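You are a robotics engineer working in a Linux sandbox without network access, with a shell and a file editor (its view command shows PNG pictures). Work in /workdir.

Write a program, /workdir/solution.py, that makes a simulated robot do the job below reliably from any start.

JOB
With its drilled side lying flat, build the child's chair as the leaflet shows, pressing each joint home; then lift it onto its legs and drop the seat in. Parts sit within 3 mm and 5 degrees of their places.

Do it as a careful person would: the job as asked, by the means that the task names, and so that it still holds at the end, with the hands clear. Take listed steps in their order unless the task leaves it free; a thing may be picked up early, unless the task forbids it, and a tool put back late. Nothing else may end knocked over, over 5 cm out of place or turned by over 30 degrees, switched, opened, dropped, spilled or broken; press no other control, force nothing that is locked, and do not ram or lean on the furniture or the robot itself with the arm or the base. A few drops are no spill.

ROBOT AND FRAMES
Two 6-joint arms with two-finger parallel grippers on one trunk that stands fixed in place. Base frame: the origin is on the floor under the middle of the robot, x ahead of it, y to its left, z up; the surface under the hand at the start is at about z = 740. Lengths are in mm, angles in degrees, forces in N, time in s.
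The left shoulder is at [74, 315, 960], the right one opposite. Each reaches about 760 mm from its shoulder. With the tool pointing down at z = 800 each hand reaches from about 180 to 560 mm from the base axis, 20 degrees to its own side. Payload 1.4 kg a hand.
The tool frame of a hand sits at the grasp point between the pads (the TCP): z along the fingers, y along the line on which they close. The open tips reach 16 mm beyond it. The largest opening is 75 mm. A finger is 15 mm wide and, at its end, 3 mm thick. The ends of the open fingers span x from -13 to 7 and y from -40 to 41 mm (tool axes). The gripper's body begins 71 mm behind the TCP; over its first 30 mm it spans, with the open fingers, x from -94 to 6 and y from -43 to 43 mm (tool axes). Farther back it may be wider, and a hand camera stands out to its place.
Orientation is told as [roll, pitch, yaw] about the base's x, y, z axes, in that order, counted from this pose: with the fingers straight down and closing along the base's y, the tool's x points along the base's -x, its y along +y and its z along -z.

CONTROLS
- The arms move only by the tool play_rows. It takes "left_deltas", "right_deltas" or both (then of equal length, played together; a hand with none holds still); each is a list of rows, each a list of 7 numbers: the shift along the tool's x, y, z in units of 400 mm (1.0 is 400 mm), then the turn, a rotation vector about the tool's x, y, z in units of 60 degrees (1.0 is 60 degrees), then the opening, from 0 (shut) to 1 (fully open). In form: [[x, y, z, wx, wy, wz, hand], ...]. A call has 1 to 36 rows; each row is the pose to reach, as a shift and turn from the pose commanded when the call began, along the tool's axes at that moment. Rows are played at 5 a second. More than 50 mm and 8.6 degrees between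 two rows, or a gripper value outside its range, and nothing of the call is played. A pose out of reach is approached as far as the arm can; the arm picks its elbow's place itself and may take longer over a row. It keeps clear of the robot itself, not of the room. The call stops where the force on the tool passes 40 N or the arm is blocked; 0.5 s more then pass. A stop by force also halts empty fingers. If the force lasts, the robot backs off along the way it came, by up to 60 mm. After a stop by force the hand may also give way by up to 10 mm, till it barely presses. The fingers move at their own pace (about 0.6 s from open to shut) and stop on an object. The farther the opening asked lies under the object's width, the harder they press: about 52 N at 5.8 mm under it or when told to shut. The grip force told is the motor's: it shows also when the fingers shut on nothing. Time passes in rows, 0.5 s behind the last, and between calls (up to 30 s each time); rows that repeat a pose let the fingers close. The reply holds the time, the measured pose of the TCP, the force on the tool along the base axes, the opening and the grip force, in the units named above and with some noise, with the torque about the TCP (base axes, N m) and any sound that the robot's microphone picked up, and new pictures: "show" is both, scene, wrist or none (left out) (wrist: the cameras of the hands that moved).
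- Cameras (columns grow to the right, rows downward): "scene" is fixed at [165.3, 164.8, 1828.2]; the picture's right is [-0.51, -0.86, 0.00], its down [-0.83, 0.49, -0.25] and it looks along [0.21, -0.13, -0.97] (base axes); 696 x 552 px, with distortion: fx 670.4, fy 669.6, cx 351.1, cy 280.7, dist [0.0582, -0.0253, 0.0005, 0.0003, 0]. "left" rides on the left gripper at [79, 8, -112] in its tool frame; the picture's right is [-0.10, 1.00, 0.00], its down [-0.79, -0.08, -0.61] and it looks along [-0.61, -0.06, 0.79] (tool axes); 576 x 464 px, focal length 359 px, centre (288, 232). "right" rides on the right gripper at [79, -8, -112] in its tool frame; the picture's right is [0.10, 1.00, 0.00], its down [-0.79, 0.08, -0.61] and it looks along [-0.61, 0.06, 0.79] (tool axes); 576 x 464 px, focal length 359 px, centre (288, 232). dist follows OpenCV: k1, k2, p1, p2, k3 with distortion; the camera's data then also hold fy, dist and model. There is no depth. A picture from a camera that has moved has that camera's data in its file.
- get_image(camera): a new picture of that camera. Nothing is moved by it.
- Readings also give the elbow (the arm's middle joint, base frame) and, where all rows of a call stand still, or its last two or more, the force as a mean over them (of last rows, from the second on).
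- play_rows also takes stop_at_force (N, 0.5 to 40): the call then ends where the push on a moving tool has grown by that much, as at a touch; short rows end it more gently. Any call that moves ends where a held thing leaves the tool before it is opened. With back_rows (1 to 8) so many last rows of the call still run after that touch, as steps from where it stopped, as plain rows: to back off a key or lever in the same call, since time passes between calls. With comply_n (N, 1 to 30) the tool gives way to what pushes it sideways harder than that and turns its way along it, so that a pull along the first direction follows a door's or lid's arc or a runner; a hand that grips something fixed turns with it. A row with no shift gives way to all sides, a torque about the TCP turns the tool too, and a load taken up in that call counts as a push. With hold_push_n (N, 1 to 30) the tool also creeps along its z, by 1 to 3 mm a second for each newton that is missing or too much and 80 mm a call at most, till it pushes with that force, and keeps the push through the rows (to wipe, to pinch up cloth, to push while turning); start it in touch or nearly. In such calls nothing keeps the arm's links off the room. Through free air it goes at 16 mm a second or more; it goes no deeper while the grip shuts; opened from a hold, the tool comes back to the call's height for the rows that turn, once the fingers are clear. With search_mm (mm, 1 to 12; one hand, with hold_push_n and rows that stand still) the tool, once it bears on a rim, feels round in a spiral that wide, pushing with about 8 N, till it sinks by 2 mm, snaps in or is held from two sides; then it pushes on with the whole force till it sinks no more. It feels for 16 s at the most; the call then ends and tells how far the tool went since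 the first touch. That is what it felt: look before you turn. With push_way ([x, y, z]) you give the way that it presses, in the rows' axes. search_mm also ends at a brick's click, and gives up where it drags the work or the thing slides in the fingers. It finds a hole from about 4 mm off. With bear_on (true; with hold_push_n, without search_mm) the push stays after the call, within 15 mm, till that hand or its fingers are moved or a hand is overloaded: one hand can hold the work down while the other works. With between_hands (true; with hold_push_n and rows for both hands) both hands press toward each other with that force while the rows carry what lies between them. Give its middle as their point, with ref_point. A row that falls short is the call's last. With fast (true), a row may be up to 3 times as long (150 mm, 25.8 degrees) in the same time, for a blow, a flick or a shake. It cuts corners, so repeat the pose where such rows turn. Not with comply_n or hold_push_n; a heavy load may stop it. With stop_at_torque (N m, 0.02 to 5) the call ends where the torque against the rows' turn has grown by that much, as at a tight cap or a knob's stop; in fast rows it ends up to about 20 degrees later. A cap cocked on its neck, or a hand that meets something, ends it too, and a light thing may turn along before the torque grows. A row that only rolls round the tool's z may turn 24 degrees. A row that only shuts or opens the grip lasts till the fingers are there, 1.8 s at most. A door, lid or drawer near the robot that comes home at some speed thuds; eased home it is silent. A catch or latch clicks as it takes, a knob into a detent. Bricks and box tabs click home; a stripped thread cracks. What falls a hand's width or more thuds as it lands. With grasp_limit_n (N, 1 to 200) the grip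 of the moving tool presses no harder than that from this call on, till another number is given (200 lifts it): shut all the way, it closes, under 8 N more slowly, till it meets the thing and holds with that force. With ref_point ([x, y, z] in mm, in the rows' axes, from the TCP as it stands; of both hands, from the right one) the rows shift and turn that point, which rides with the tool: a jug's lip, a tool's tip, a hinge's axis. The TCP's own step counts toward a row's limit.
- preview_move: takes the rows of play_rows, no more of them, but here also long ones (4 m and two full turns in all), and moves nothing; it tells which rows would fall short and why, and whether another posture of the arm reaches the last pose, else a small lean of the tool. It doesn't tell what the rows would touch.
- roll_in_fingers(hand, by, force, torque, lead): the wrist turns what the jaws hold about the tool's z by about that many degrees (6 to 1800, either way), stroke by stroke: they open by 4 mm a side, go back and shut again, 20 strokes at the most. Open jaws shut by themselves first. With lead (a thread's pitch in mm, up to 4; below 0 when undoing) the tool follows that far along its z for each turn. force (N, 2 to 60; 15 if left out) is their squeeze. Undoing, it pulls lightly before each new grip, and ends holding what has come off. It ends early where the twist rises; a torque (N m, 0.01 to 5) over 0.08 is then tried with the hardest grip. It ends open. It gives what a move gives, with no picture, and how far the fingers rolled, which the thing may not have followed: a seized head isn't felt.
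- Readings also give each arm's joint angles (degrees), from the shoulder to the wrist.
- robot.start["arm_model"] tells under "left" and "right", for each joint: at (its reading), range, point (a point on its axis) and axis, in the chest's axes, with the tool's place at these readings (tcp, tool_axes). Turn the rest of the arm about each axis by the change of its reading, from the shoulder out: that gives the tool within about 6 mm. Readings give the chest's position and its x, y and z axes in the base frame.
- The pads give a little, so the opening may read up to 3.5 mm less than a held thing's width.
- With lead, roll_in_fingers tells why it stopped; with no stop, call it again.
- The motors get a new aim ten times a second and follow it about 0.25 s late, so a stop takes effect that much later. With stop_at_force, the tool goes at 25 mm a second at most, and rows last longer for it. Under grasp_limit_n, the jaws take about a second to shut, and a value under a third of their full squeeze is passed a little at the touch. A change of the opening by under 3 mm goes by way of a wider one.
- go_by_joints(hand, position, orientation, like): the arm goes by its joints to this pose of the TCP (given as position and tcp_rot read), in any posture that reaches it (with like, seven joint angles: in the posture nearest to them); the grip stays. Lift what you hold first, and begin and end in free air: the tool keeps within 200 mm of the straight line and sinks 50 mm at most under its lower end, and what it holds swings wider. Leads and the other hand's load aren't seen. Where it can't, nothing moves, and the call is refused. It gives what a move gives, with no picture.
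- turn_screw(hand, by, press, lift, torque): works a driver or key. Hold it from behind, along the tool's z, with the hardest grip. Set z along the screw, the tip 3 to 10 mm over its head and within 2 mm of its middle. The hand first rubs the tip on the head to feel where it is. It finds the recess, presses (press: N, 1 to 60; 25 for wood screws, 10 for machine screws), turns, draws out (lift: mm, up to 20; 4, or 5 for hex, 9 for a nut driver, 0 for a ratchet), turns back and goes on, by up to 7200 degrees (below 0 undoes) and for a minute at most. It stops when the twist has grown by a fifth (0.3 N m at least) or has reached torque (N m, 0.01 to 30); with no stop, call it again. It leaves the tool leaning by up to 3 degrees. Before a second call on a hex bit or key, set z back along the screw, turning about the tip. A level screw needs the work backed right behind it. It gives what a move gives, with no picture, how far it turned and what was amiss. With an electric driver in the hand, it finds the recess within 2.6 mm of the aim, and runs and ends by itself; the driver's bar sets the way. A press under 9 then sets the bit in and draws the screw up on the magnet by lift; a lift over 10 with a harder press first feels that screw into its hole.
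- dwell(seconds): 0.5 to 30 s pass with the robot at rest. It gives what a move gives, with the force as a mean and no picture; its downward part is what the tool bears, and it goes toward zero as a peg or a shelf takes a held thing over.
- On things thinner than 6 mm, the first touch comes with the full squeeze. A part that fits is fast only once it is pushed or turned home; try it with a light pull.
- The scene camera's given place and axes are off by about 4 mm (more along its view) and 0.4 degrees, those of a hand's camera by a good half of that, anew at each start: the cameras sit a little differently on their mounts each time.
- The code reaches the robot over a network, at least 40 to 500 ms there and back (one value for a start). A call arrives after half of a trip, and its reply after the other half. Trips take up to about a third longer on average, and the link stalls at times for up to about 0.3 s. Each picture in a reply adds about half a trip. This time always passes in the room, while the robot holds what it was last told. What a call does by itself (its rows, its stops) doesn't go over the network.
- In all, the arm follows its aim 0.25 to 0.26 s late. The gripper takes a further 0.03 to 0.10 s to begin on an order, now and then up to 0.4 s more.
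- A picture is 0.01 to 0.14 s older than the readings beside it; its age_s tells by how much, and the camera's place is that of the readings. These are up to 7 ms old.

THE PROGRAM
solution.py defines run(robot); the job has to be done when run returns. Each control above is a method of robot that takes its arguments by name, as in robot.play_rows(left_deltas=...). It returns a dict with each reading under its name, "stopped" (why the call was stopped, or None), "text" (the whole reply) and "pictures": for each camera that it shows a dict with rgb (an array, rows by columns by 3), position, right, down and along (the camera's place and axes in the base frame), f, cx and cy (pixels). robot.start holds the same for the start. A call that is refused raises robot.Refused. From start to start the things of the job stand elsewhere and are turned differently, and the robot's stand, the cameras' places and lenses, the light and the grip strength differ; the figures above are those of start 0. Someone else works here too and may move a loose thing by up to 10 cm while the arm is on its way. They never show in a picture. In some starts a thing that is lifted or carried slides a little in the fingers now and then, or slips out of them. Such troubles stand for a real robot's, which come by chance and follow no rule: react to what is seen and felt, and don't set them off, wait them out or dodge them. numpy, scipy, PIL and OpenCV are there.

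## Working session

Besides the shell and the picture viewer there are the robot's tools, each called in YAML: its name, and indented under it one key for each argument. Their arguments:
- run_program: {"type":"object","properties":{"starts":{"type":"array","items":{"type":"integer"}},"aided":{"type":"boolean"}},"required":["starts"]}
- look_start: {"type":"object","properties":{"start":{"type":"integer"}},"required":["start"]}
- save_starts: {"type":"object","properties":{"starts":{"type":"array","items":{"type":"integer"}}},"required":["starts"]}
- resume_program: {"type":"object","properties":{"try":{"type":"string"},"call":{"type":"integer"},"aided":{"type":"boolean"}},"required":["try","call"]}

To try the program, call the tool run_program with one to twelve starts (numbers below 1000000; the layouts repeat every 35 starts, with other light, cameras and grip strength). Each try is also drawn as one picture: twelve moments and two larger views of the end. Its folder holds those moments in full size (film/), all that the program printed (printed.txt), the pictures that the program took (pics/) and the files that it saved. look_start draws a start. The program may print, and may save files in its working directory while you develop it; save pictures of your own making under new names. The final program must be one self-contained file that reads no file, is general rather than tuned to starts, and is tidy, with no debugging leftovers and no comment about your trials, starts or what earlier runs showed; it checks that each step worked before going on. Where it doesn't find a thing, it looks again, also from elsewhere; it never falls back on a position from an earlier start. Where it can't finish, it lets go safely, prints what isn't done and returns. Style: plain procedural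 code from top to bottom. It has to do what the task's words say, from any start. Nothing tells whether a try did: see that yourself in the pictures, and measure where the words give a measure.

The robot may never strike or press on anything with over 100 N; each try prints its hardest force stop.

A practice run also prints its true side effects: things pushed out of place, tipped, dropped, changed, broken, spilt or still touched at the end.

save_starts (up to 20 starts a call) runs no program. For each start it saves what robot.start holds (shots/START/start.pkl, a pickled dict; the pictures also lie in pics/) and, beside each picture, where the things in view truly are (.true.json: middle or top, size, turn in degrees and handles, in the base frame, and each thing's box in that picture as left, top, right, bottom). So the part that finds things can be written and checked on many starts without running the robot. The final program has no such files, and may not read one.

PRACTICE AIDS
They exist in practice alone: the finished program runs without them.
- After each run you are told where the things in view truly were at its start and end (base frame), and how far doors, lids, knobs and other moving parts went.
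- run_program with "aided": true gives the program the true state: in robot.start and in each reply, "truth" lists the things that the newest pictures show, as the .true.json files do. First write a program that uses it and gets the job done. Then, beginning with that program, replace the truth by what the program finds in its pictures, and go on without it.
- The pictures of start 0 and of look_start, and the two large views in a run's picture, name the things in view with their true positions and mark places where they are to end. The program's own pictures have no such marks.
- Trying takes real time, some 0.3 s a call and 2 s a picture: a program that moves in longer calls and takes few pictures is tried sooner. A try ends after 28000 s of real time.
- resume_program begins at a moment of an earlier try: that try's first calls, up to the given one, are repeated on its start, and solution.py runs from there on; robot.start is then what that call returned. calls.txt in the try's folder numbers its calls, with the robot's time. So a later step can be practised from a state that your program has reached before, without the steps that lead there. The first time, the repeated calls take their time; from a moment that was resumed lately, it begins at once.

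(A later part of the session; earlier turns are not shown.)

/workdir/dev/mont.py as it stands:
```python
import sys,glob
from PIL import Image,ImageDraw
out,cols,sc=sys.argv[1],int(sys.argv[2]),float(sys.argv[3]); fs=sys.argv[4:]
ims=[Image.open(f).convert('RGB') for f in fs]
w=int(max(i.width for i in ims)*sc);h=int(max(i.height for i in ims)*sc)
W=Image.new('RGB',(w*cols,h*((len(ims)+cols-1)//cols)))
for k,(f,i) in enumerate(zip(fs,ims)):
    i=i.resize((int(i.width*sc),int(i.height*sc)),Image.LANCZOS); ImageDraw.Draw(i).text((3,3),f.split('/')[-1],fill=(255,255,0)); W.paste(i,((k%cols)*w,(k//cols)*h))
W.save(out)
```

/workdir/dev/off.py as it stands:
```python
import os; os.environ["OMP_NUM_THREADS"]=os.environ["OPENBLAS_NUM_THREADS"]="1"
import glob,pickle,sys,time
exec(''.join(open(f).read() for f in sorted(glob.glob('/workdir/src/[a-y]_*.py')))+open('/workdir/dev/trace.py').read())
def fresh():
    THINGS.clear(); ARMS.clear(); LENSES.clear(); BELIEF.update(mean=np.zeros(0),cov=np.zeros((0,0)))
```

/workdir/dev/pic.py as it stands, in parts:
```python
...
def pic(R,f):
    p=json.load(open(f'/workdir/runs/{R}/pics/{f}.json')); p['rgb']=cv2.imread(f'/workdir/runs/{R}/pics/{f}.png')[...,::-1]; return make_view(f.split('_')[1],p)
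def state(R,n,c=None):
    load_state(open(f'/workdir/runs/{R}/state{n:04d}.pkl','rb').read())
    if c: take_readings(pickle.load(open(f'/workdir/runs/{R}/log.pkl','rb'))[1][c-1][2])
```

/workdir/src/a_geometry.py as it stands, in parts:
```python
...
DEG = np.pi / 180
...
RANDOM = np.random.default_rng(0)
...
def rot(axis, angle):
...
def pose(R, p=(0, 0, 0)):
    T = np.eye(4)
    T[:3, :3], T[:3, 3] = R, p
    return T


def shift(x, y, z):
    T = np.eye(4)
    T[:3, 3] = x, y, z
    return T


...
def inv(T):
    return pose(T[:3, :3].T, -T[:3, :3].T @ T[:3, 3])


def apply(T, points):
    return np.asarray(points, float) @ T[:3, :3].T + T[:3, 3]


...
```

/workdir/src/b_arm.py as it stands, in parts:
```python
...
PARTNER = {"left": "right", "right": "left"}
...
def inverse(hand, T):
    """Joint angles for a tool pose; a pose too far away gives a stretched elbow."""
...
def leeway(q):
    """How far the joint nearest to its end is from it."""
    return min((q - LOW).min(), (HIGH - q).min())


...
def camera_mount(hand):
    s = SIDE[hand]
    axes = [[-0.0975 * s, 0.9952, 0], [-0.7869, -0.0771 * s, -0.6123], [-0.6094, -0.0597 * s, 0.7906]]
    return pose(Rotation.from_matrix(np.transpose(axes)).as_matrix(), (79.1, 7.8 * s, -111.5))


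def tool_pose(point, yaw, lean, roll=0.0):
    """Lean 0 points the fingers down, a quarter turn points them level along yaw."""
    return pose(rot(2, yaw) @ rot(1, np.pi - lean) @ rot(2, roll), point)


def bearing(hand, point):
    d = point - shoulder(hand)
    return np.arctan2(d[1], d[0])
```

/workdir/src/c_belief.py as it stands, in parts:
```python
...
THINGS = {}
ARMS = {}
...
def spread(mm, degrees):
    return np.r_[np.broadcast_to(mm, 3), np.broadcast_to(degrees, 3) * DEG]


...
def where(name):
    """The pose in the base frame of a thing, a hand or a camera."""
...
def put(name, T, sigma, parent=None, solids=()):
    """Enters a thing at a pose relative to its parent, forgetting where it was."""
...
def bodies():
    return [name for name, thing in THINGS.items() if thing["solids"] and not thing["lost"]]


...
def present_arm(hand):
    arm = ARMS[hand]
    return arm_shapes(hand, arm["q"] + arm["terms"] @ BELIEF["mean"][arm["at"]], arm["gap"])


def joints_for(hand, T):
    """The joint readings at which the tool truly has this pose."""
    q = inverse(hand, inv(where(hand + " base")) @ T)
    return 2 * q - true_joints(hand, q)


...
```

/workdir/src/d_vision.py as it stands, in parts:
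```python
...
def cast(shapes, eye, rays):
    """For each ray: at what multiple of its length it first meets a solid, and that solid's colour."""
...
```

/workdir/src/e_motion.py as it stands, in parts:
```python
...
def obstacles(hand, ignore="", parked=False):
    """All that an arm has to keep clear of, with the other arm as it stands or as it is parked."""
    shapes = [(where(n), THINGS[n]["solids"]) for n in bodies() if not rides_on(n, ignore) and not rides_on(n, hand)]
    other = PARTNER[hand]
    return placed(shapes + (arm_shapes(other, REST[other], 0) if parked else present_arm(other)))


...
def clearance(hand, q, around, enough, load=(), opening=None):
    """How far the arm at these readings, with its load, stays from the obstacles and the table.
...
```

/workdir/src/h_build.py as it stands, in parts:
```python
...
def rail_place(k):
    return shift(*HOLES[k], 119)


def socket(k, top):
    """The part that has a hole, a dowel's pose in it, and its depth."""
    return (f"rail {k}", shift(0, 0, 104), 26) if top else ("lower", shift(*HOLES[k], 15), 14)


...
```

```bash
cd /workdir && grep -v -E " ease |view|cand" runs/022_start16/notes.txt | awk '/STEP fit_rail \(3/{f=1} f' | cut -c1-260 | head -90; cat dev/calls.py dev/sub.py dev/pic.py
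```

```text
[619s c200] STEP fit_rail (3,)
[619s c200] plan rail 3 right 1.68 [ 0.71  0.   -0.71] [-11.   0.  60.] [ 80.  15. 119.  49.  45. -89.] [ 19.  26. 148. -37.   9.   8.]
[634s c203] doubt [0.34 0.13 0.2 ]
[639s c205] grasped rail 3 16.9 |-
[644s c207] lifted |- [ 384.41 -207.69  811.34] [ 0.3  0.7 -3. ] (array([-35.72,   0.78,  50.41]), np.float64(0.384912))
[662s c212] look [-0.28  0.4   0.22] [0.69 0.67 0.55] |rail 3 T[266, -36, 900] y78 t1 d[-1.7  1.5 -0.7] |lower T[375, 67, 749] y-87 t0 d[-0.5  0.4  0.1]
[665s c213] entered [ 7.51  1.77 17.49] |rail 3 T[270, -34, 894] y78 t3 d[-1.3  1.6 -1.5]
[665s c213] STIR
[675s c215] entered [ 7.77  1.92 17.77] |rail 3 T[270, -34, 894] y78 t3 d[-1.6  1.7 -1.2]
[677s c216] entered [13.57  3.41 16.87] |rail 3 T[273, -31, 893] y79 t4 d[-1.2  0.3 -1.2]
[679s c217] entered [12.8   3.75 17.26] |rail 3 T[271, -31, 893] y79 t4 d[-0.   0.5 -0.8]
[685s c221] look [-3.61  1.92 -1.68] [0.86 0.8  0.67] |rail 3 T[265, -36, 898] y78 t1 d[-2.1  2.8 -0.6] |lower T[375, 67, 749] y-87 t0 d[-0.2  0.5  0.1]
[688s c223] look [-0.85  0.68 -0.3 ] [0.82 0.74 0.52] |rail 3 T[267, -36, 899] y78 t2 d[-2.9  2.3 -0.2] |lower T[375, 67, 749] y-87 t0 d[-0.2  0.5  0.1]
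[691s c225] look [-0.06  2.2   1.09] [0.79 0.71 0.45] |rail 3 T[267, -35, 900] y78 t2 d[-2.4  2.3  0.2] |lower T[375, 67, 749] y-87 t0 d[-0.2  0.5  0.1]
[694s c227] look [0.39 0.89 1.25] [0.76 0.68 0.41] |rail 3 T[268, -36, 901] y78 t2 d[-2.9  2.6 -0.6] |lower T[375, 67, 749] y-87 t0 d[-0.2  0.5  0.1]
[697s c228] entered [ 8.86 -0.85 17.99] |rail 3 T[272, -36, 894] y78 t4 d[-2.1  1.7 -1. ]
[697s c228] STIR
[707s c230] entered [ 3.44 -0.96  8.46] |rail 3 T[270, -37, 884] y78 t2 d[-3.   2.2 -0.4]
[710s c231] entered [ 4.09 -2.55  0.79] |rail 3 T[271, -39, 877] y78 t3 d[-3.6  3.  -1.1]
[713s c233] left [] [  5.87  -4.45  -0.05   1.4    3.47 -17.51] |rail 3 T[277, -42, 868] y75 t0 d[-6.3  3.8  0.1] |lower T[375, 67, 749] y-87 t0 d[-0.4  0.6  0.1]
[713s c233] plan rail 3 left 0.34 [ 0.34  0.   -0.94] [  0.   0. 102.] [-58.  24.  76.  66.  -9. -45.] [-61.  21.  81.  67. -15. -64.]
[730s c237] doubt [0.61 0.22 0.57]
[737s c240] grasped rail 3 16.9 |rail 3 T[277, -42, 868] y75 t0 d[-6.1  3.4  0.2]
[742s c242] twisted [ 0.22 -0.75  6.32  0.07  0.1   0.52] |rail 3 T[271, -36, 875] y92 t4 d[-6.3  1.3 -0.4] |lower T[375, 67, 749] y-87 t0 d[-0.4  0.4  0.1]
[747s c244] press 12 [ 0.04 -0.21 10.16] [263.57 -34.02 968.16]
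[752s c246] press 20 [ 0.51 -1.74 18.34] [262.45 -32.22 966.66]
[757s c249] left [] [ 6.57 -1.53  0.03  0.45  3.35 -1.2 ] |rail 3 T[278, -36, 868] y92 t0 d[-6.6  0.8  0.3] |lower T[375, 67, 749] y-87 t0 d[-0.3  0.5  0.1]
[757s c249] SETBACK fit_rail (3,) rail 3 does not snap home
[757s c249] CHECKPOINT setback
[757s c249] REVIEW []
[762s c251] plan rail 3 right 0.37 [ 0.    0.34 -0.94] [  0.   0. 102.] [ 46.  12.  93.  65. -17. -44.] [ 50.   9.  97.  61. -13. -43.]
[772s c253] doubt [0.15 0.72 0.48]
[777s c255] grasped rail 3 17.4 |rail 3 T[279, -36, 868] y93 t1 d[-7.9  1.1 -0.1]
[781s c257] twisted [ 8.38 -1.17  5.96 -0.32 -1.92  0.46] |rail 3 T[273, -36, 874] y93 t2 d[-0.1  1.3  0.1] |lower T[375, 67, 749] y-87 t0 d[-0.5  0.5  0. ]
[786s c259] press 12 [-0.14 -0.69  9.86] [269.29 -34.82 969.55]
[791s c261] press 20 [-0.37 -0.8  16.77] [269.6  -35.72 968.84]
[796s c264] left [] [ 0.    0.    0.    0.    0.   -0.06] |rail 3 T[277, -37, 868] y92 t0 d[-13.6   3.2   0.2] |lower T[375, 66, 749] y-87 t0 d[-1.1  1.1  0. ]
[796s c264] SETBACK fit_rail (3,) rail 3 is not where it was
[796s c264] CHECKPOINT setback
[796s c264] REVIEW ['lower']
[824s c268] found again lower True [374.05  67.11 749.04] [373.91  67.36 749.  ] |lower T[375, 66, 749] y-87 t0 d[-1.1  1.4 -0. ]
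[824s c268] plan rail 3 left 0.39 [-0.   -0.34 -0.94] [  0.   0. 102.] [-55.  21.  80.  61.  17.  28.] [-57.  16.  87.  56.  13.  26.]
[828s c269] SETBACK fit_rail (3,) rail 3 is not where it was
[828s c269] CHECKPOINT setback
[828s c269] REVIEW ['lower']
[852s c273] found again lower True [374.03  67.13 748.98] [374.12  67.29 749.01] |lower T[375, 66, 749] y-87 t0 d[-0.9  1.3  0. ]
[852s c273] plan rail 3 right 0.63 [ 0.    0.64 -0.77] [  0.   0. 102.] [ 38.   1. 110.  46. -34. -46.] [ 42.  -3. 114.  42. -30. -44.]
[868s c276] doubt [0.17 1.56 0.44]
[873s c278] grasped rail 3 17.2 |rail 3 T[277, -35, 869] y92 t2 d[-6.7  0.4 -0.9]
[876s c280] twisted [13.13 -2.2   5.92  0.07 -1.19  2.44] |rail 3 T[269, -35, 875] y92 t1 d[-0.5  1.1 -1. ] |lower T[370, 64, 749] y-89 t0 d[-0.9  1.5  0. ]
[879s c281] twisted [10.31 -2.12  6.24  0.02 -0.5   1.61] |rail 3 T[259, -33, 875] y90 t1 d[-0.2  0.8 -0.7] |lower T[366, 62, 749] y-91 t0 d[-0.7  1.8 -0. ]
[882s c282] twisted [10.14 -1.3   6.63 -0.03 -0.64  1.56] |rail 3 T[253, -31, 876] y88 t1 d[-0.1  0.7 -1.3] |lower T[363, 61, 749] y-93 t0 d[-0.9  0.9 -0. ]
[886s c284] left [] [ 6.6   0.11  0.09 -0.01  3.38  0.47] |rail 3 T[256, -32, 868] y87 t0 d[-6.8  3.1  0.3] |lower T[363, 61, 749] y-93 t0 d[-1.1  0.7 -0. ]
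[886s c284] SETBACK fit_rail (3,) rail 3 does not snap home
[886s c284] CHECKPOINT setback
[886s c284] REVIEW []
[893s c286] plan rail 3 right 0.35 [ 0.    0.34 -0.94] [  0.   0. 102.] [ 50.   9.  97.  62. -15. -37.] [ 53.   6. 100.  59. -11. -33.]
[902s c288] doubt [0.13 0.62 0.41]
[907s c290] grasped rail 3 17.4 |rail 3 T[256, -31, 868] y88 t1 d[-6.7  0.2  0.6]
[910s c292] twisted [ 8.57 -0.08  8.51 -0.   -1.69  0.88] |rail 3 T[250, -29, 876] y87 t2 d[-0.2  0.3  0.6] |lower T[362, 61, 749] y-93 t0 d[-0.8  0.5 -0.1]
[916s c294] press 12 [ 0.1   0.14 10.23] [246.31 -27.92 969.44]
[921s c296] press 20 [-0.17 -1.1  17.92] [245.66 -29.18 968.61]
[926s c299] left [] [ 0.    0.    0.    0.    0.   -0.07] |rail 3 T[254, -32, 868] y85 t0 d[-13.9   4.1   0.1] |lower T[361, 60, 749] y-93 t0 d[-0.6  1.1 -0. ]
[926s c299] SETBACK fit_rail (3,) rail 3 is not where it was
[926s c299] CHECKPOINT setback
[926s c299] wall 1233.88 cpu 194.31
[926s c299] CHECKPOINT end
exec(open('/workdir/dev/off.py').read())
np.set_printoptions(precision=1)
R=sys.argv[1]; a,b=map(int,sys.argv[2:4]); rows=len(sys.argv)>4
start,log=pickle.load(open(f'/workdir/runs/{R}/log.pkl','rb'))
cmd={h:read_pose(start,h) for h in SIDE}
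for n,(k,kw,r) in enumerate(log,1):
    for h in SIDE:
        d=kw.get(h+'_deltas')
        if not d: continue
        P=[cmd[h]@twist(np.array(x[:6])*spread(400,60)) for x in d]; cmd[h]=P[-1]
        if a<=n<=b:
            if rows:
                for i,T in enumerate(P): print('      ',i+1,inverse(h,T)/DEG,T[:3,3])
            print(n,round(r['time']),h,len(d),'aim',inverse(h,P[-1])/DEG,'q',inverse(h,read_pose(r,h))/DEG,r[h+'_position'],'lag',np.round(apart(P[-1],read_pose(r,h))/np.array([1,DEG])),'F',r[h+'_force'],r[h+'_ft_torque'],r[h+'_finger_gap'],r[h+'_grip_force'],r['stopped'])
        if r['stopped'] or 'out of reach' in r['text']: cmd[h]=read_pose(r,h)
def sub(f,a,b):
    f='/workdir/'+(f if '.' in f else f'src/{f}.py'); s=open(f).read(); assert s.count(a)==1,(f,a,s.count(a)); open(f,'w').write(s.replace(a,b))
def between(f,a,b,new):
    f='/workdir/'+(f if '.' in f else f'src/{f}.py'); s=open(f).read(); assert s.count(a)==1,(f,a,s.count(a)); i=s.index(a); j=s.index(b,i+1) if b else len(s); open(f,'w').write(s[:i]+new+s[j:])
exec(open('/workdir/dev/off.py').read())
import json
os.makedirs('/tmp/t5',exist_ok=True); os.chdir('/tmp/t5')
def pic(R,f):
    p=json.load(open(f'/workdir/runs/{R}/pics/{f}.json')); p['rgb']=cv2.imread(f'/workdir/runs/{R}/pics/{f}.png')[...,::-1]; return make_view(f.split('_')[1],p)
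def state(R,n,c=None):
    load_state(open(f'/workdir/runs/{R}/state{n:04d}.pkl','rb').read())
    if c: take_readings(pickle.load(open(f'/workdir/runs/{R}/log.pkl','rb'))[1][c-1][2])
```

```bash
cd /workdir && awk '/STEP fit_rail \(3/{f=1} f' runs/022_start16/notes.txt | grep -v cand | cut -c1-220 | head -64
```

```text
[619s c200] STEP fit_rail (3,)
[619s c200] plan rail 3 right 1.68 [ 0.71  0.   -0.71] [-11.   0.  60.] [ 80.  15. 119.  49.  45. -89.] [ 19.  26. 148. -37.   9.   8.]
[632s c202]   view 108 right 8 
[634s c203] ease right [-0.99  0.46 -0.39] [ 0.04 -0.06 -0.08  0.46 -0.06 -0.04] bias [-0.07 -0.01  0.08 -0.18  0.05 -0.04] F [-0.2  0.8 -1.1]
[634s c203]   view 109 right 8 seat:0.68
[634s c203] doubt [0.34 0.13 0.2 ]
[638s c204] ease right [-0.17 -0.69 -0.  ] [-0.14 -0.1  -0.09  0.42 -0.08 -0.13] bias [-0.05  0.01  0.09 -0.24  0.06 -0.02] F [ 0.9  0.8 -2. ]
[639s c205] grasped rail 3 16.9 |-
[641s c206] ease right [ 0.56 -0.5   1.22] [-0.09 -0.25  0.09 -0.07 -0.16 -0.09] bias [-0.05  0.01  0.09 -0.24  0.06 -0.02] F [ 0.2  1.3 -2.9]
[644s c207]   view 110 right 8 rail 3:0.92
[644s c207] lifted |- [ 384.41 -207.69  811.34] [ 0.3  0.7 -3. ] (array([-35.72,   0.78,  50.41]), np.float64(0.384912))
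[656s c209]   view 111 right 8 rail 3:1.00
[656s c210]   view 112 scene 18 rail 3:1.00
[662s c211] ease right [ 0.35 -1.57  0.02] [-0.06 -0.16  0.17  0.07 -0.04  0.23] bias [-0.03  0.06  0.03 -0.26  0.07 -0.1 ] F [-0.1  2.  -1.1]
[662s c211]   view 113 right 8 rail 3:1.00
[662s c212]   view 114 scene 18 rail 3:0.68
[662s c212] look [-0.28  0.4   0.22] [0.69 0.67 0.55] |rail 3 T[266, -36, 900] y78 t1 d[-1.7  1.5 -0.7] |lower T[375, 67, 749] y-87 t0 d[-0.5  0.4  0.1]
[665s c213] ease right [2.49 1.68 9.14] [ 0.12 -0.45 -0.72  0.54  1.61 -0.18] bias [-0.03  0.06  0.03 -0.26  0.07 -0.1 ] F [-2.2  4.2  4. ]
[665s c213] entered [ 7.51  1.77 17.49] |rail 3 T[270, -34, 894] y78 t3 d[-1.3  1.6 -1.5]
[665s c213] STIR
[675s c215] ease right [1.85 1.76 9.35] [ 0.3  -0.32 -0.72  0.67  1.89  0.25] bias [-0.03  0.06  0.03 -0.26  0.07 -0.1 ] F [-0.9  0.8  2.7]
[675s c215] entered [ 7.77  1.92 17.77] |rail 3 T[270, -34, 894] y78 t3 d[-1.6  1.7 -1.2]
[677s c216] ease right [ 3.86  3.07 16.3 ] [ 0.27 -0.97 -0.87  0.61  3.1  -0.45] bias [-0.03  0.06  0.03 -0.26  0.07 -0.1 ] F [-2.   3.9  4.4]
[677s c216] entered [13.57  3.41 16.87] |rail 3 T[273, -31, 893] y79 t4 d[-1.2  0.3 -1.2]
[679s c217] ease right [ 3.05  3.17 17.58] [ 0.41 -1.16 -0.95  0.92  3.1  -0.34] bias [-0.03  0.06  0.03 -0.26  0.07 -0.1 ] F [-4.1  5.3  5.3]
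[679s c217] entered [12.8   3.75 17.26] |rail 3 T[271, -31, 893] y79 t4 d[-0.   0.5 -0.8]
[681s c219]   view 115 scene 17 
[685s c220] ease right [ 0.04  0.06 -1.99] [-0.07  0.3   0.17 -0.3   0.07  0.03] bias [-0.01 -0.04 -0.03 -0.16  0.05 -0.11] F [-1.   1.1  1.3]
[685s c220]   view 116 right 8 rail 3:1.00
[685s c221]   view 117 scene 18 rail 3:1.00
[685s c221] look [-3.61  1.92 -1.68] [0.86 0.8  0.67] |rail 3 T[265, -36, 898] y78 t1 d[-2.1  2.8 -0.6] |lower T[375, 67, 749] y-87 t0 d[-0.2  0.5  0.1]
[688s c222] ease right [-0.26 -0.09 -0.24] [ 0.13 -0.04  0.08 -0.07 -0.02  0.06] bias [-0.05 -0.03 -0.05 -0.14  0.06 -0.13] F [-0.4  0.3  0.1]
[688s c222]   view 118 right 8 rail 3:1.00
[688s c223]   view 119 scene 18 rail 3:0.72
[688s c223] look [-0.85  0.68 -0.3 ] [0.82 0.74 0.52] |rail 3 T[267, -36, 899] y78 t2 d[-2.9  2.3 -0.2] |lower T[375, 67, 749] y-87 t0 d[-0.2  0.5  0.1]
[691s c224] ease right [0.02 0.92 1.23] [-0.02 -0.19 -0.1  -0.13 -0.01 -0.06] bias [-0.04  0.04 -0.02 -0.1   0.06 -0.11] F [-0.2  3.2  0.9]
[691s c224]   view 120 right 8 rail 2:0.69 rail 3:1.00
[691s c225]   view 121 scene 18 rail 3:0.75
[691s c225] look [-0.06  2.2   1.09] [0.79 0.71 0.45] |rail 3 T[267, -35, 900] y78 t2 d[-2.4  2.3  0.2] |lower T[375, 67, 749] y-87 t0 d[-0.2  0.5  0.1]
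[694s c226] ease right [-0.    0.9   1.08] [-0.04 -0.16 -0.1   0.05 -0.03 -0.39] bias [-0.03  0.09  0.01 -0.11  0.07  0.02] F [-0.8  0.4 -0.2]
[694s c226]   view 122 right 8 rail 3:1.00
[694s c227]   view 123 scene 18 rail 3:0.67
[694s c227] look [0.39 0.89 1.25] [0.76 0.68 0.41] |rail 3 T[268, -36, 901] y78 t2 d[-2.9  2.6 -0.6] |lower T[375, 67, 749] y-87 t0 d[-0.2  0.5  0.1]
[697s c228] ease right [ 3.01 -0.02  9.57] [-0.11 -0.42 -0.58  0.82  1.99  0.12] bias [-0.03  0.09  0.01 -0.11  0.07  0.02] F [-0.9  0.9  0.6]
[697s c228] entered [ 8.86 -0.85 17.99] |rail 3 T[272, -36, 894] y78 t4 d[-2.1  1.7 -1. ]
[697s c228] STIR
[707s c230] ease right [ 1.55 -0.53  0.34] [-0.11  0.23  0.06 -0.2   0.66  0.2 ] bias [-0.03  0.09  0.01 -0.11  0.07  0.02] F [ 0.3  1.4 -0.1]
[707s c230] entered [ 3.44 -0.96  8.46] |rail 3 T[270, -37, 884] y78 t2 d[-3.   2.2 -0.4]
[710s c231] ease right [ 1.77 -1.58  2.64] [-0.15 -0.04 -0.04  0.34  0.86  0.24] bias [-0.03  0.09  0.01 -0.11  0.07  0.02] F [0.7 1.3 0.2]
[710s c231] entered [ 4.09 -2.55  0.79] |rail 3 T[271, -39, 877] y78 t3 d[-3.6  3.  -1.1]
[713s c233]   view 124 right 9 
[713s c233] left [] [  5.87  -4.45  -0.05   1.4    3.47 -17.51] |rail 3 T[277, -42, 868] y75 t0 d[-6.3  3.8  0.1] |lower T[375, 67, 749] y-87 t0 d[-0.4  0.6  0.1]
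[713s c233] plan rail 3 left 0.34 [ 0.34  0.   -0.94] [  0.   0. 102.] [-58.  24.  76.  66.  -9. -45.] [-61.  21.  81.  67. -15. -64.]
[728s c236]   view 125 left 10 
[730s c237] ease left [ 1.29 -0.57 -0.36] [ 0.14  0.39 -0.47  0.15 -0.01  0.13] bias [-0.   -0.06  0.1  -0.05  0.02 -0.1 ] F [ 1.  -1.9  1.3]
[730s c237]   view 126 left 9 
[730s c237] doubt [0.61 0.22 0.57]
[734s c238] ease left [-1.37  1.   -1.26] [-0.16 -0.14  0.48 -0.06 -0.13 -0.1 ] bias [ 0.02 -0.04  0.04 -0.04  0.04 -0.09] F [-1.4  2.9 -1.7]
[736s c239] ease left [-0.63 -0.67 -0.06] [-0.11 -0.12  0.19 -0.25 -0.01 -0.12] bias [ 0.04 -0.03  0.01 -0.01  0.04 -0.07] F [ 0.2 -0.2 -0.5]
[737s c240] grasped rail 3 16.9 |rail 3 T[277, -42, 868] y75 t0 d[-6.1  3.4  0.2]
[742s c242] ease left [0.42 0.04 0.33] [ 0.05 -0.01 -0.07  0.04  0.11 -0.19] bias [ 0.04 -0.03  0.01 -0.01  0.04 -0.07] F [-2.1  3.1 -2.3]
[742s c242]   view 127 left 11 rail 3:1.00
[742s c242] twisted [ 0.22 -0.75  6.32  0.07  0.1   0.52] |rail 3 T[271, -36, 875] y92 t4 d[-6.3  1.3 -0.4] |lower T[375, 67, 749] y-87 t0 d[-0.4  0.4  0.1]
[744s c243] ease left [ 0.16 -1.22  0.36] [-0.12  0.3  -0.5   0.26 -0.01 -0.27] bias [ 0.04 -0.03  0.01 -0.01  0.04 -0.07] F [ 2.4 -3.1  2.4]
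```

```bash
cd /workdir && R=runs/022_start16; python3 dev/mont.py v/m.png 3 0.62 $R/v109* $R/v110* $R/v113* $R/v114* $R/v124* $R/v125*; grep -E "STEP|view [0-9]+ scene" $R/notes.txt | cut -c1-80 | head -40; for r in 32 0 7; do echo $r; grep -E "STEP fit_(rail|upper)|STEP drop|view [0-9]+ scene|STIR|SLID|SETBACK" runs/022_start$r/notes.txt | cut -c1-80 | head -70; done
```

```text
[35s c8]   view 1 scene 3 
[35s c8] STEP lay_out_side ()
[97s c20] STEP fit_dowel (5, False)
[135s c34] STEP fit_dowel (4, False)
[170s c47] STEP fit_dowel (1, False)
[205s c60] STEP fit_dowel (3, False)
[255s c79] STEP fit_dowel (0, False)
[294s c94] STEP fit_dowel (2, False)
[330s c107] STEP fit_rail (0,)
[422s c140] STEP fit_rail (1,)
[512s c171] STEP fit_rail (2,)
[619s c200] STEP fit_rail (3,)
[656s c210]   view 112 scene 18 rail 3:1.00
[662s c212]   view 114 scene 18 rail 3:0.68
[681s c219]   view 115 scene 17 
[685s c221]   view 117 scene 18 rail 3:1.00
[688s c223]   view 119 scene 18 rail 3:0.72
[691s c225]   view 121 scene 18 rail 3:0.75
[694s c227]   view 123 scene 18 rail 3:0.67
[762s c251]   view 129 scene 18 
[803s c266]   view 134 scene 18 
[834s c271]   view 138 scene 18 
[893s c286]   view 147 scene 18 
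32
[34s c8]   view 1 scene 3 
[130s c31] STIR
[227s c68] STIR
[370s c124] STEP fit_rail (0,)
[451s c150] STEP fit_rail (1,)
[484s c161]   view 94 scene 18 rail 1:1.00
[489s c163]   view 96 scene 18 rail 1:1.00
[534s c179] STEP fit_rail (2,)
[633s c210] STEP fit_rail (3,)
[728s c239] STEP fit_rail (5,)
[778s c252]   view 138 scene 17 
[856s c282] STEP fit_rail (4,)
[1212s c405] STEP fit_upper ()
[1443s c476] STEP drop_seat_in ()
[1468s c482]   view 240 scene 10 
[1482s c487] NOT SLID seat
[1510s c491] NOT SLID seat
[1510s c492]   view 243 scene 6 seat:0.16 upper:0.69
[1510s c492] SLID seat
[1510s c492]   view 244 scene 6 seat:0.85
[1517s c493] SLID seat
[1517s c494]   view 247 scene 6 seat:0.36 lower:0.62 upper:0.67 rail 4:0.43
[1517s c494] SLID seat
[1517s c494]   view 248 scene 6 seat:0.90 upper:0.66 rail 4:0.44
[1524s c496] SLID seat
[1524s c497]   view 251 scene 6 seat:0.86 upper:0.69 rail 4:0.42
[1530s c499]   view 253 scene 6 seat:0.84 upper:0.68 rail 4:0.37
[1532s c501]   view 255 scene 6 seat:0.86 upper:0.62 rail 4:0.32
[1543s c506]   view 256 scene 5 seat:0.55
[1562s c512]   view 260 scene 5 upper:0.69
[1570s c514]   view 261 scene 5 upper:0.63
0
[34s c8]   view 1 scene 3 
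[127s c30] STIR
[338s c110] STEP fit_rail (0,)
[419s c138] STEP fit_rail (1,)
[510s c166] STEP fit_rail (2,)
[611s c194] STEP fit_rail (3,)
[694s c217]   view 119 scene 17 
[694s c217] SETBACK fit_rail (3,) rail 3 is not where it was
[700s c219]   view 120 scene 18 
[750s c233] STEP fit_rail (5,)
[879s c276] STEP fit_rail (4,)
[931s c289]   view 157 scene 17 
[1283s c415] STIR
[1303s c422] STEP fit_upper ()
[1535s c487] SETBACK stand_up () lower is not where it was
[1542s c489]   view 245 scene 9 
[1603s c493] SETBACK stand_up () lower is not where it was
[1609s c495]   view 249 scene 9 
[1670s c499] SETBACK stand_up () lower is not where it was
[1677s c501]   view 253 scene 9 
[1737s c505] SETBACK stand_up () lower is not where it was
[1743s c507]   view 257 scene 9 rail 5:0.64
[1806s c512] SETBACK stand_up () lower is not where it was
7
[34s c8]   view 1 scene 3 
[102s c20] STIR
[322s c103] STIR
[342s c110] STEP fit_rail (0,)
[418s c136] STEP fit_rail (1,)
[510s c165] STEP fit_rail (2,)
[605s c194] STEP fit_rail (3,)
[679s c214]   view 118 scene 19 rail 3:0.81
[684s c216]   view 120 scene 18 rail 3:0.82
[686s c218]   view 122 scene 18 rail 3:0.74
[702s c225] STEP fit_rail (5,)
[825s c266] STEP fit_rail (4,)
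[978s c315] SLID dowel 6
[997s c321] STIR
[1008s c325] SLID dowel 6
[1014s c326] SLID dowel 6
[1018s c328] SLID dowel 6
[1030s c336] STIR
[1354s c454] STEP fit_upper ()
[1567s c515] SETBACK stand_up () the right arm is held up on its way
[1612s c527]   view 258 scene 10 rail 2:0.55
[1690s c538] SETBACK stand_up () the right arm is held up on its way
[1734s c550]   view 264 scene 10 rail 2:0.50
[1812s c561] SETBACK stand_up () the right arm is held up on its way
[1863s c574]   view 270 scene 10 rail 2:0.50
[1898s c575] SETBACK stand_up () lower is not where it was
[1904s c577]   view 272 scene 10 rail 2:0.45
[2002s c591] SETBACK stand_up () the right arm is held up on its way
```

View /workdir/v/m.png

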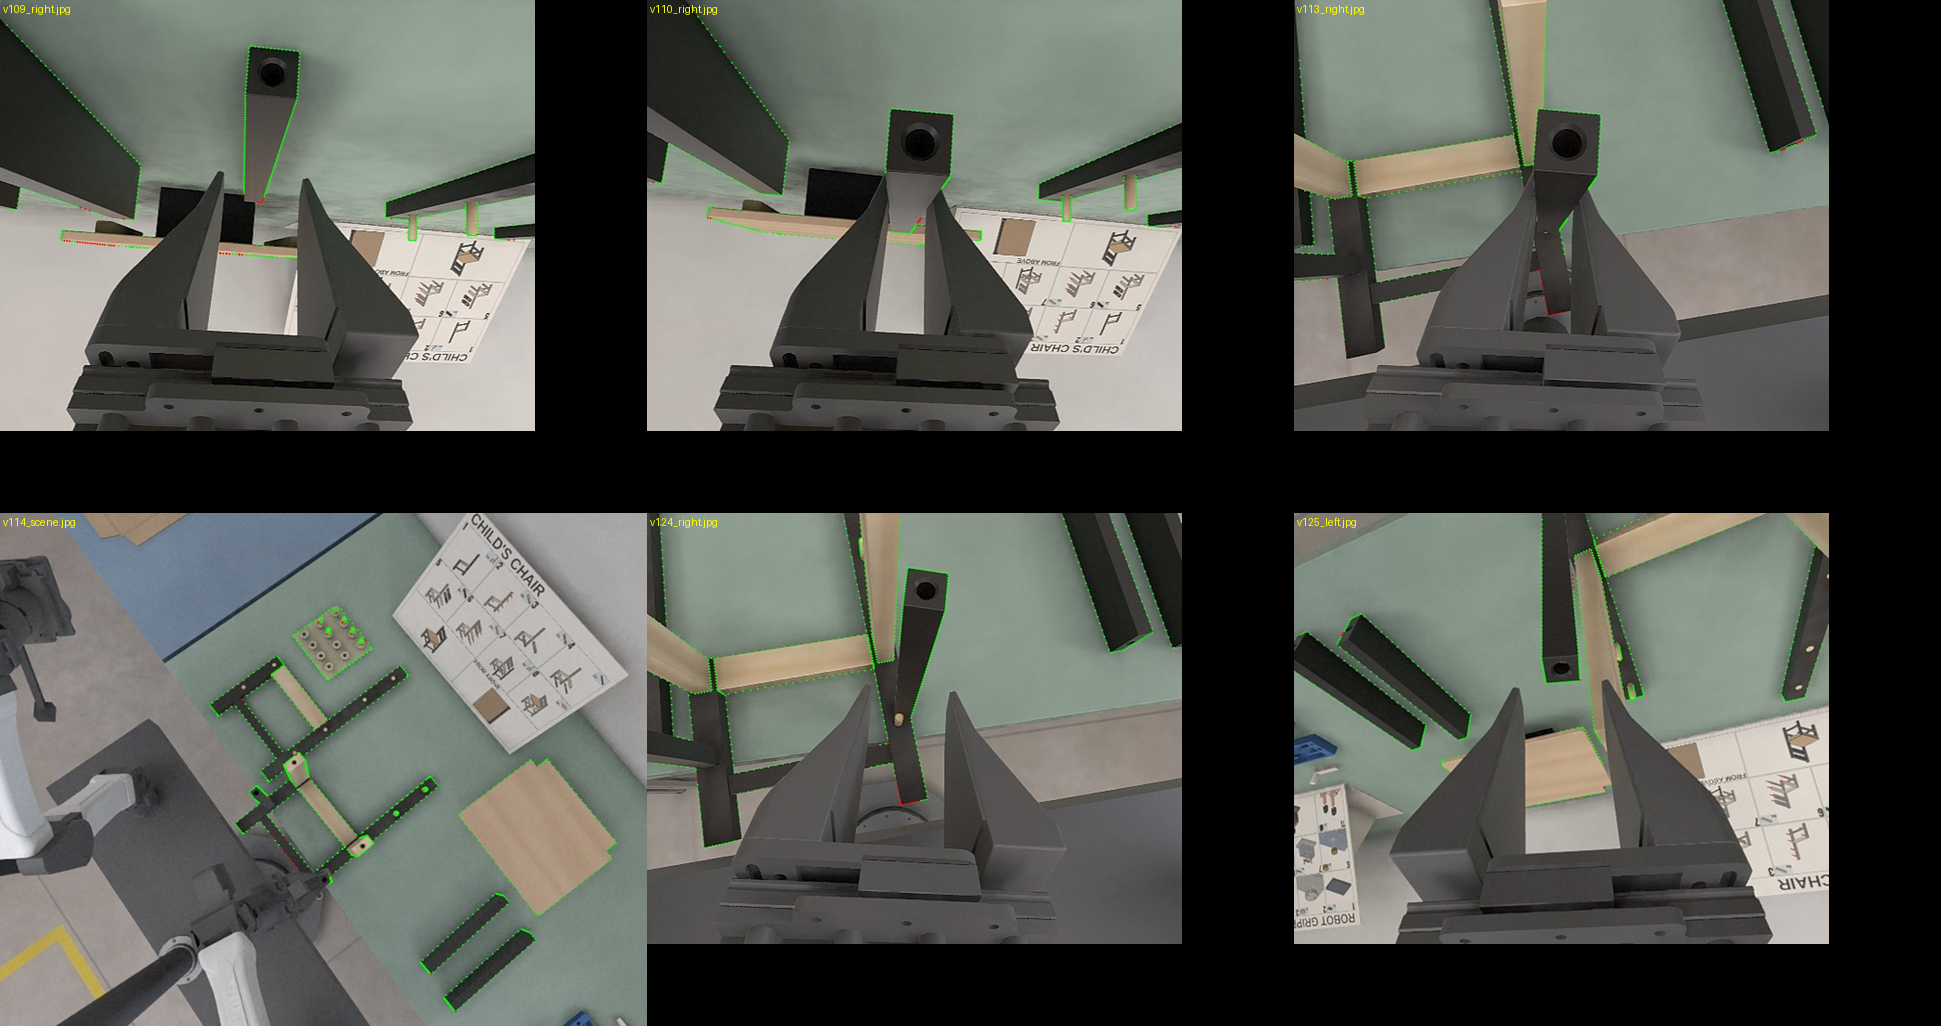

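```bash
cd /workdir && cat dev/off.py; ls runs/022_start16/*.pkl | tr '\n' ' '; cat > /tmp/vp.py <<'E'
exec(open('/workdir/dev/pic.py').read())
import collections
def case(R,n,c,k,hand,yaw):
    state(R,n,c)
    name=f'rail {k}'
    T=where('lower')@shift(0,0,48)@rail_place(k)@pose(rot(2,yaw*DEG))
    put(name,inv(where(hand))@T,spread(1,1),hand); ARMS[hand]['holds']=name
    points=apply(T,[(0,0,z) for z in (-130,-122,-114)])
    h=PARTNER[hand]; target=points.mean(0); around=obstacles(h)
    shapes = [(where(n), THINGS[n]["solids"]) for n in bodies()] + present_arm(hand)
    C=collections.Counter(); res=[]
    for _ in range(3000):
        yaw, lean, roll = RANDOM.uniform((-70, -25, -100), (70, 75, 100)) * DEG
        P, far = tool_pose((0, 0, 0), bearing(h, target) + yaw, lean, roll), 198 * RANDOM.uniform(0.95, 1.45) ** 2
        sight = P[:3, :3] @ (-0.34, 0, 0.94)
        P[:3, 3] = target - far * sight - P[:3, :3] @ camera_mount(h)[:3, 3]
        q=inverse(h,P)
        if leeway(q)<6*DEG: C['lee']+=1; continue
        eye=target-far*sight
        if (cast(shapes, eye, points - eye)[0] > 0.93).mean() <= 0.7: C['hid']+=1; continue
        cl=clearance(h,joints_for(h,P),around,55); res.append((cl,far,np.arcsin(-sight[2])/DEG)); C['vis']+=1
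    res=np.array(res); print(R,k,target,C,[(res[:,0]>=c).sum() for c in (25,35,45,55)])
    print(res[res[:,0]>=35][:12].round())
case('022_start16',200,209,3,'right',-15)
case('022_start7',194,213,3,'right',0)
case('022_start32',150,160,1,'right',0)
E
python3 /tmp/vp.py; grep -A14 "STEP fit_rail (1" runs/022_start32/notes.txt | cut -c1-200;  grep -A34 "STEP fit_rail (3" runs/022_start7/notes.txt | grep -v ease | cut -c1-200
```

```text
import os; os.environ["OMP_NUM_THREADS"]=os.environ["OPENBLAS_NUM_THREADS"]="1"
import glob,pickle,sys,time
exec(''.join(open(f).read() for f in sorted(glob.glob('/workdir/src/[a-y]_*.py')))+open('/workdir/dev/trace.py').read())
def fresh():
    THINGS.clear(); ARMS.clear(); LENSES.clear(); BELIEF.update(mean=np.zeros(0),cov=np.zeros((0,0)))
runs/022_start16/log.pkl runs/022_start16/state0008.pkl runs/022_start16/state0020.pkl runs/022_start16/state0034.pkl runs/022_start16/state0047.pkl runs/022_start16/state0060.pkl runs/022_start16/state0079.pkl runs/022_start16/state0094.pkl runs/022_start16/state0107.pkl runs/022_start16/state0140.pkl runs/022_start16/state0171.pkl runs/022_start16/state0200.pkl runs/022_start16/state0249.pkl runs/022_start16/state0264.pkl runs/022_start16/state0269.pkl runs/022_start16/state0284.pkl runs/022_start16/state0299.pkl runs/022_start16/survey.pkl 022_start16 3 [264.86 -34.51 794.02] Counter({'lee': 1326, 'vis': 843, 'hid': 831}) [np.int64(17), np.int64(4), np.int64(1), np.int64(0)]
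[[ 46. 355.  45.]
 [ 42. 395.  33.]
 [ 41. 374.  49.]
 [ 43. 377.  54.]]
022_start7 3 [ 303.89 -189.5   794.23] Counter({'lee': 1605, 'vis': 1046, 'hid': 349}) [np.int64(44), np.int64(14), np.int64(1), np.int64(0)]
[[ 44. 416.  36.]
 [ 39. 358.  33.]
 [ 38. 409.  24.]
 [ 47. 405.  28.]
 [ 38. 409.  20.]
 [ 36. 389.  26.]
 [ 44. 415.  15.]
 [ 39. 384.  22.]
 [ 44. 379.  30.]
 [ 36. 370.  32.]
 [ 42. 398.  42.]
 [ 36. 334.  31.]]
022_start32 1 [ 352.2  -119.72  793.96] Counter({'lee': 1599, 'vis': 738, 'hid': 663}) [np.int64(14), np.int64(5), np.int64(1), np.int64(0)]
[[ 41. 396.   9.]
 [ 38. 413.   5.]
 [ 35. 399.  13.]
 [ 38. 402.  17.]
 [ 49. 408.  11.]]
[451s c150] STEP fit_rail (1,)
[451s c150] plan rail 1 right 1.83 [ 0.82  0.   -0.57] [-2.  0.  0.] [ 62.  27. 126.  27.  55. -84.] [ 29.  24. 138. -15.  16.  28.]
[461s c152]   view 90 right 7 
[464s c153] ease right [-0.96 -2.07  0.19] [-0.12 -0.32  0.35 -0.02  0.04  0.01] bias [ 0.05 -0.03  0.11 -0.18  0.03 -0.02] F [-0.2  1.1  0.2]
[464s c153]   view 91 right 7 lower:0.67
[464s c153] doubt [0.86 0.13 0.23]
[467s c154] ease right [-2.57  0.27 -0.76] [ 0.24 -0.06  0.18  0.26  0.01  0.12] bias [ 0.02 -0.02  0.08 -0.22  0.02 -0.04] F [1.2 1.1 0.3]
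[469s c155] ease right [2.03 0.22 1.46] [-0.23 -0.1  -0.37  0.28 -0.12 -0.22] bias [ 0.05 -0.01  0.14 -0.26  0.04 -0.01] F [ 0.6  0.3 -0.7]
[471s c156] ease right [ 0.34 -0.76 -0.41] [-0.25  0.08  0.06 -0.21 -0.11 -0.1 ] bias [ 0.08 -0.02  0.13 -0.23  0.06  0.01] F [0.7 0.4 0.5]
[472s c157] grasped rail 1 17.3 |rail 1 T[383, -156, 758] y-90 t90 d[ 1.8 -4.4  0.1]
[474s c158]   view 92 right 8 rail 1:1.00
[474s c158] lifted |rail 1 T[383, -155, 805] y-90 t90 d[ 1.3 -5.8  0.2] [ 384.59 -160.82  806.84] [-0.2 -0.2 -2.6] (array([1.08, 0.32, 1.08]), np.float64(0.769824))
[484s c160]   view 93 right 10 rail 1:1.00
[484s c161]   view 94 scene 18 rail 1:1.00
[489s c162] ease right [ 0.22 -0.85  0.94] [ 0.01 -0.04 -0.02  0.18  0.22  0.18] bias [ 0.08  0.    0.14 -0.3  -0.04 -0.07] F [-0.2  0.  -1. ]
[605s c194] STEP fit_rail (3,)
[605s c194] plan rail 3 right 1.01 [1. 0. 0.] [-11.   0.   0.] [-46.  37. 108.  31.   1. -63.] [-13.  22. 134.  20.   1. -11.]
[625s c196]   view 109 right 5 
[628s c197]   view 110 right 5 
[628s c197] doubt [0.38 0.11 0.28]
[632s c199] grasped rail 3 17.0 |-
[634s c200]   view 111 right 5 rail 3:1.00
[634s c200] lifted |- [ 292.53 -355.05  797.54] [ 0.8 -0.1 -1.7] (array([ 0.17, -0.54, 11.25]), np.float64(0.384912))
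[639s c201]   view 112 right 3 rail 3:1.00
[639s c201] hover [-40.17   1.04  -2.67  -0.11   0.09   0.41] |-
[644s c203] down [-0.76 -0.25  0.01  0.    0.11  0.07] |-
[648s c205]   view 113 right 4 
[648s c205] plan rail 3 right 0.65 [ 0.82  0.   -0.57] [-11.   0.  60.] [ 41. -41. 156.  13.  30.  25.] [-85.  43. 115.  27. -33.  76.]
[659s c207]   view 114 right 3 
[661s c208]   view 115 right 3 
[661s c208] doubt [0.19 0.13 0.38]
[666s c210] grasped rail 3 17.0 |-
[668s c211]   view 116 right 3 rail 3:1.00
[668s c211] lifted |- [ 226.79 -590.01  806.68] [-0.1  0.7 -1.4] (array([42.66,  0.49, 43.88]), np.float64(0.384912))
[679s c213]   view 117 right 4 rail 3:0.93
[679s c214]   view 118 scene 19 rail 3:0.81
[684s c215]   view 119 right 5 rail 3:0.93
[684s c216]   view 120 scene 18 rail 3:0.82
[684s c216] look [ 0.78  0.69 -1.11] [0.54 0.51 0.29] |rail 3 T[310, -195, 898] y93 t0 d[-5.4  7.   0.2] |lower T[418, -94, 749] y-87 t0 d[-4.9  7.4  0.1]
[686s c217]   view 121 right 4 rail 3:0.97
[686s c218]   view 122 scene 18 rail 3:0.74
[686s c218] look [-0.19 -0.05 -0.21] [0.47 0.43 0.26] |rail 3 T[309, -196, 899] y93 t0 d[-4.9  6.8  0.1] |lower T[418, -94, 749] y-87 t0 d[-4.8  7.4  0.1]
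```

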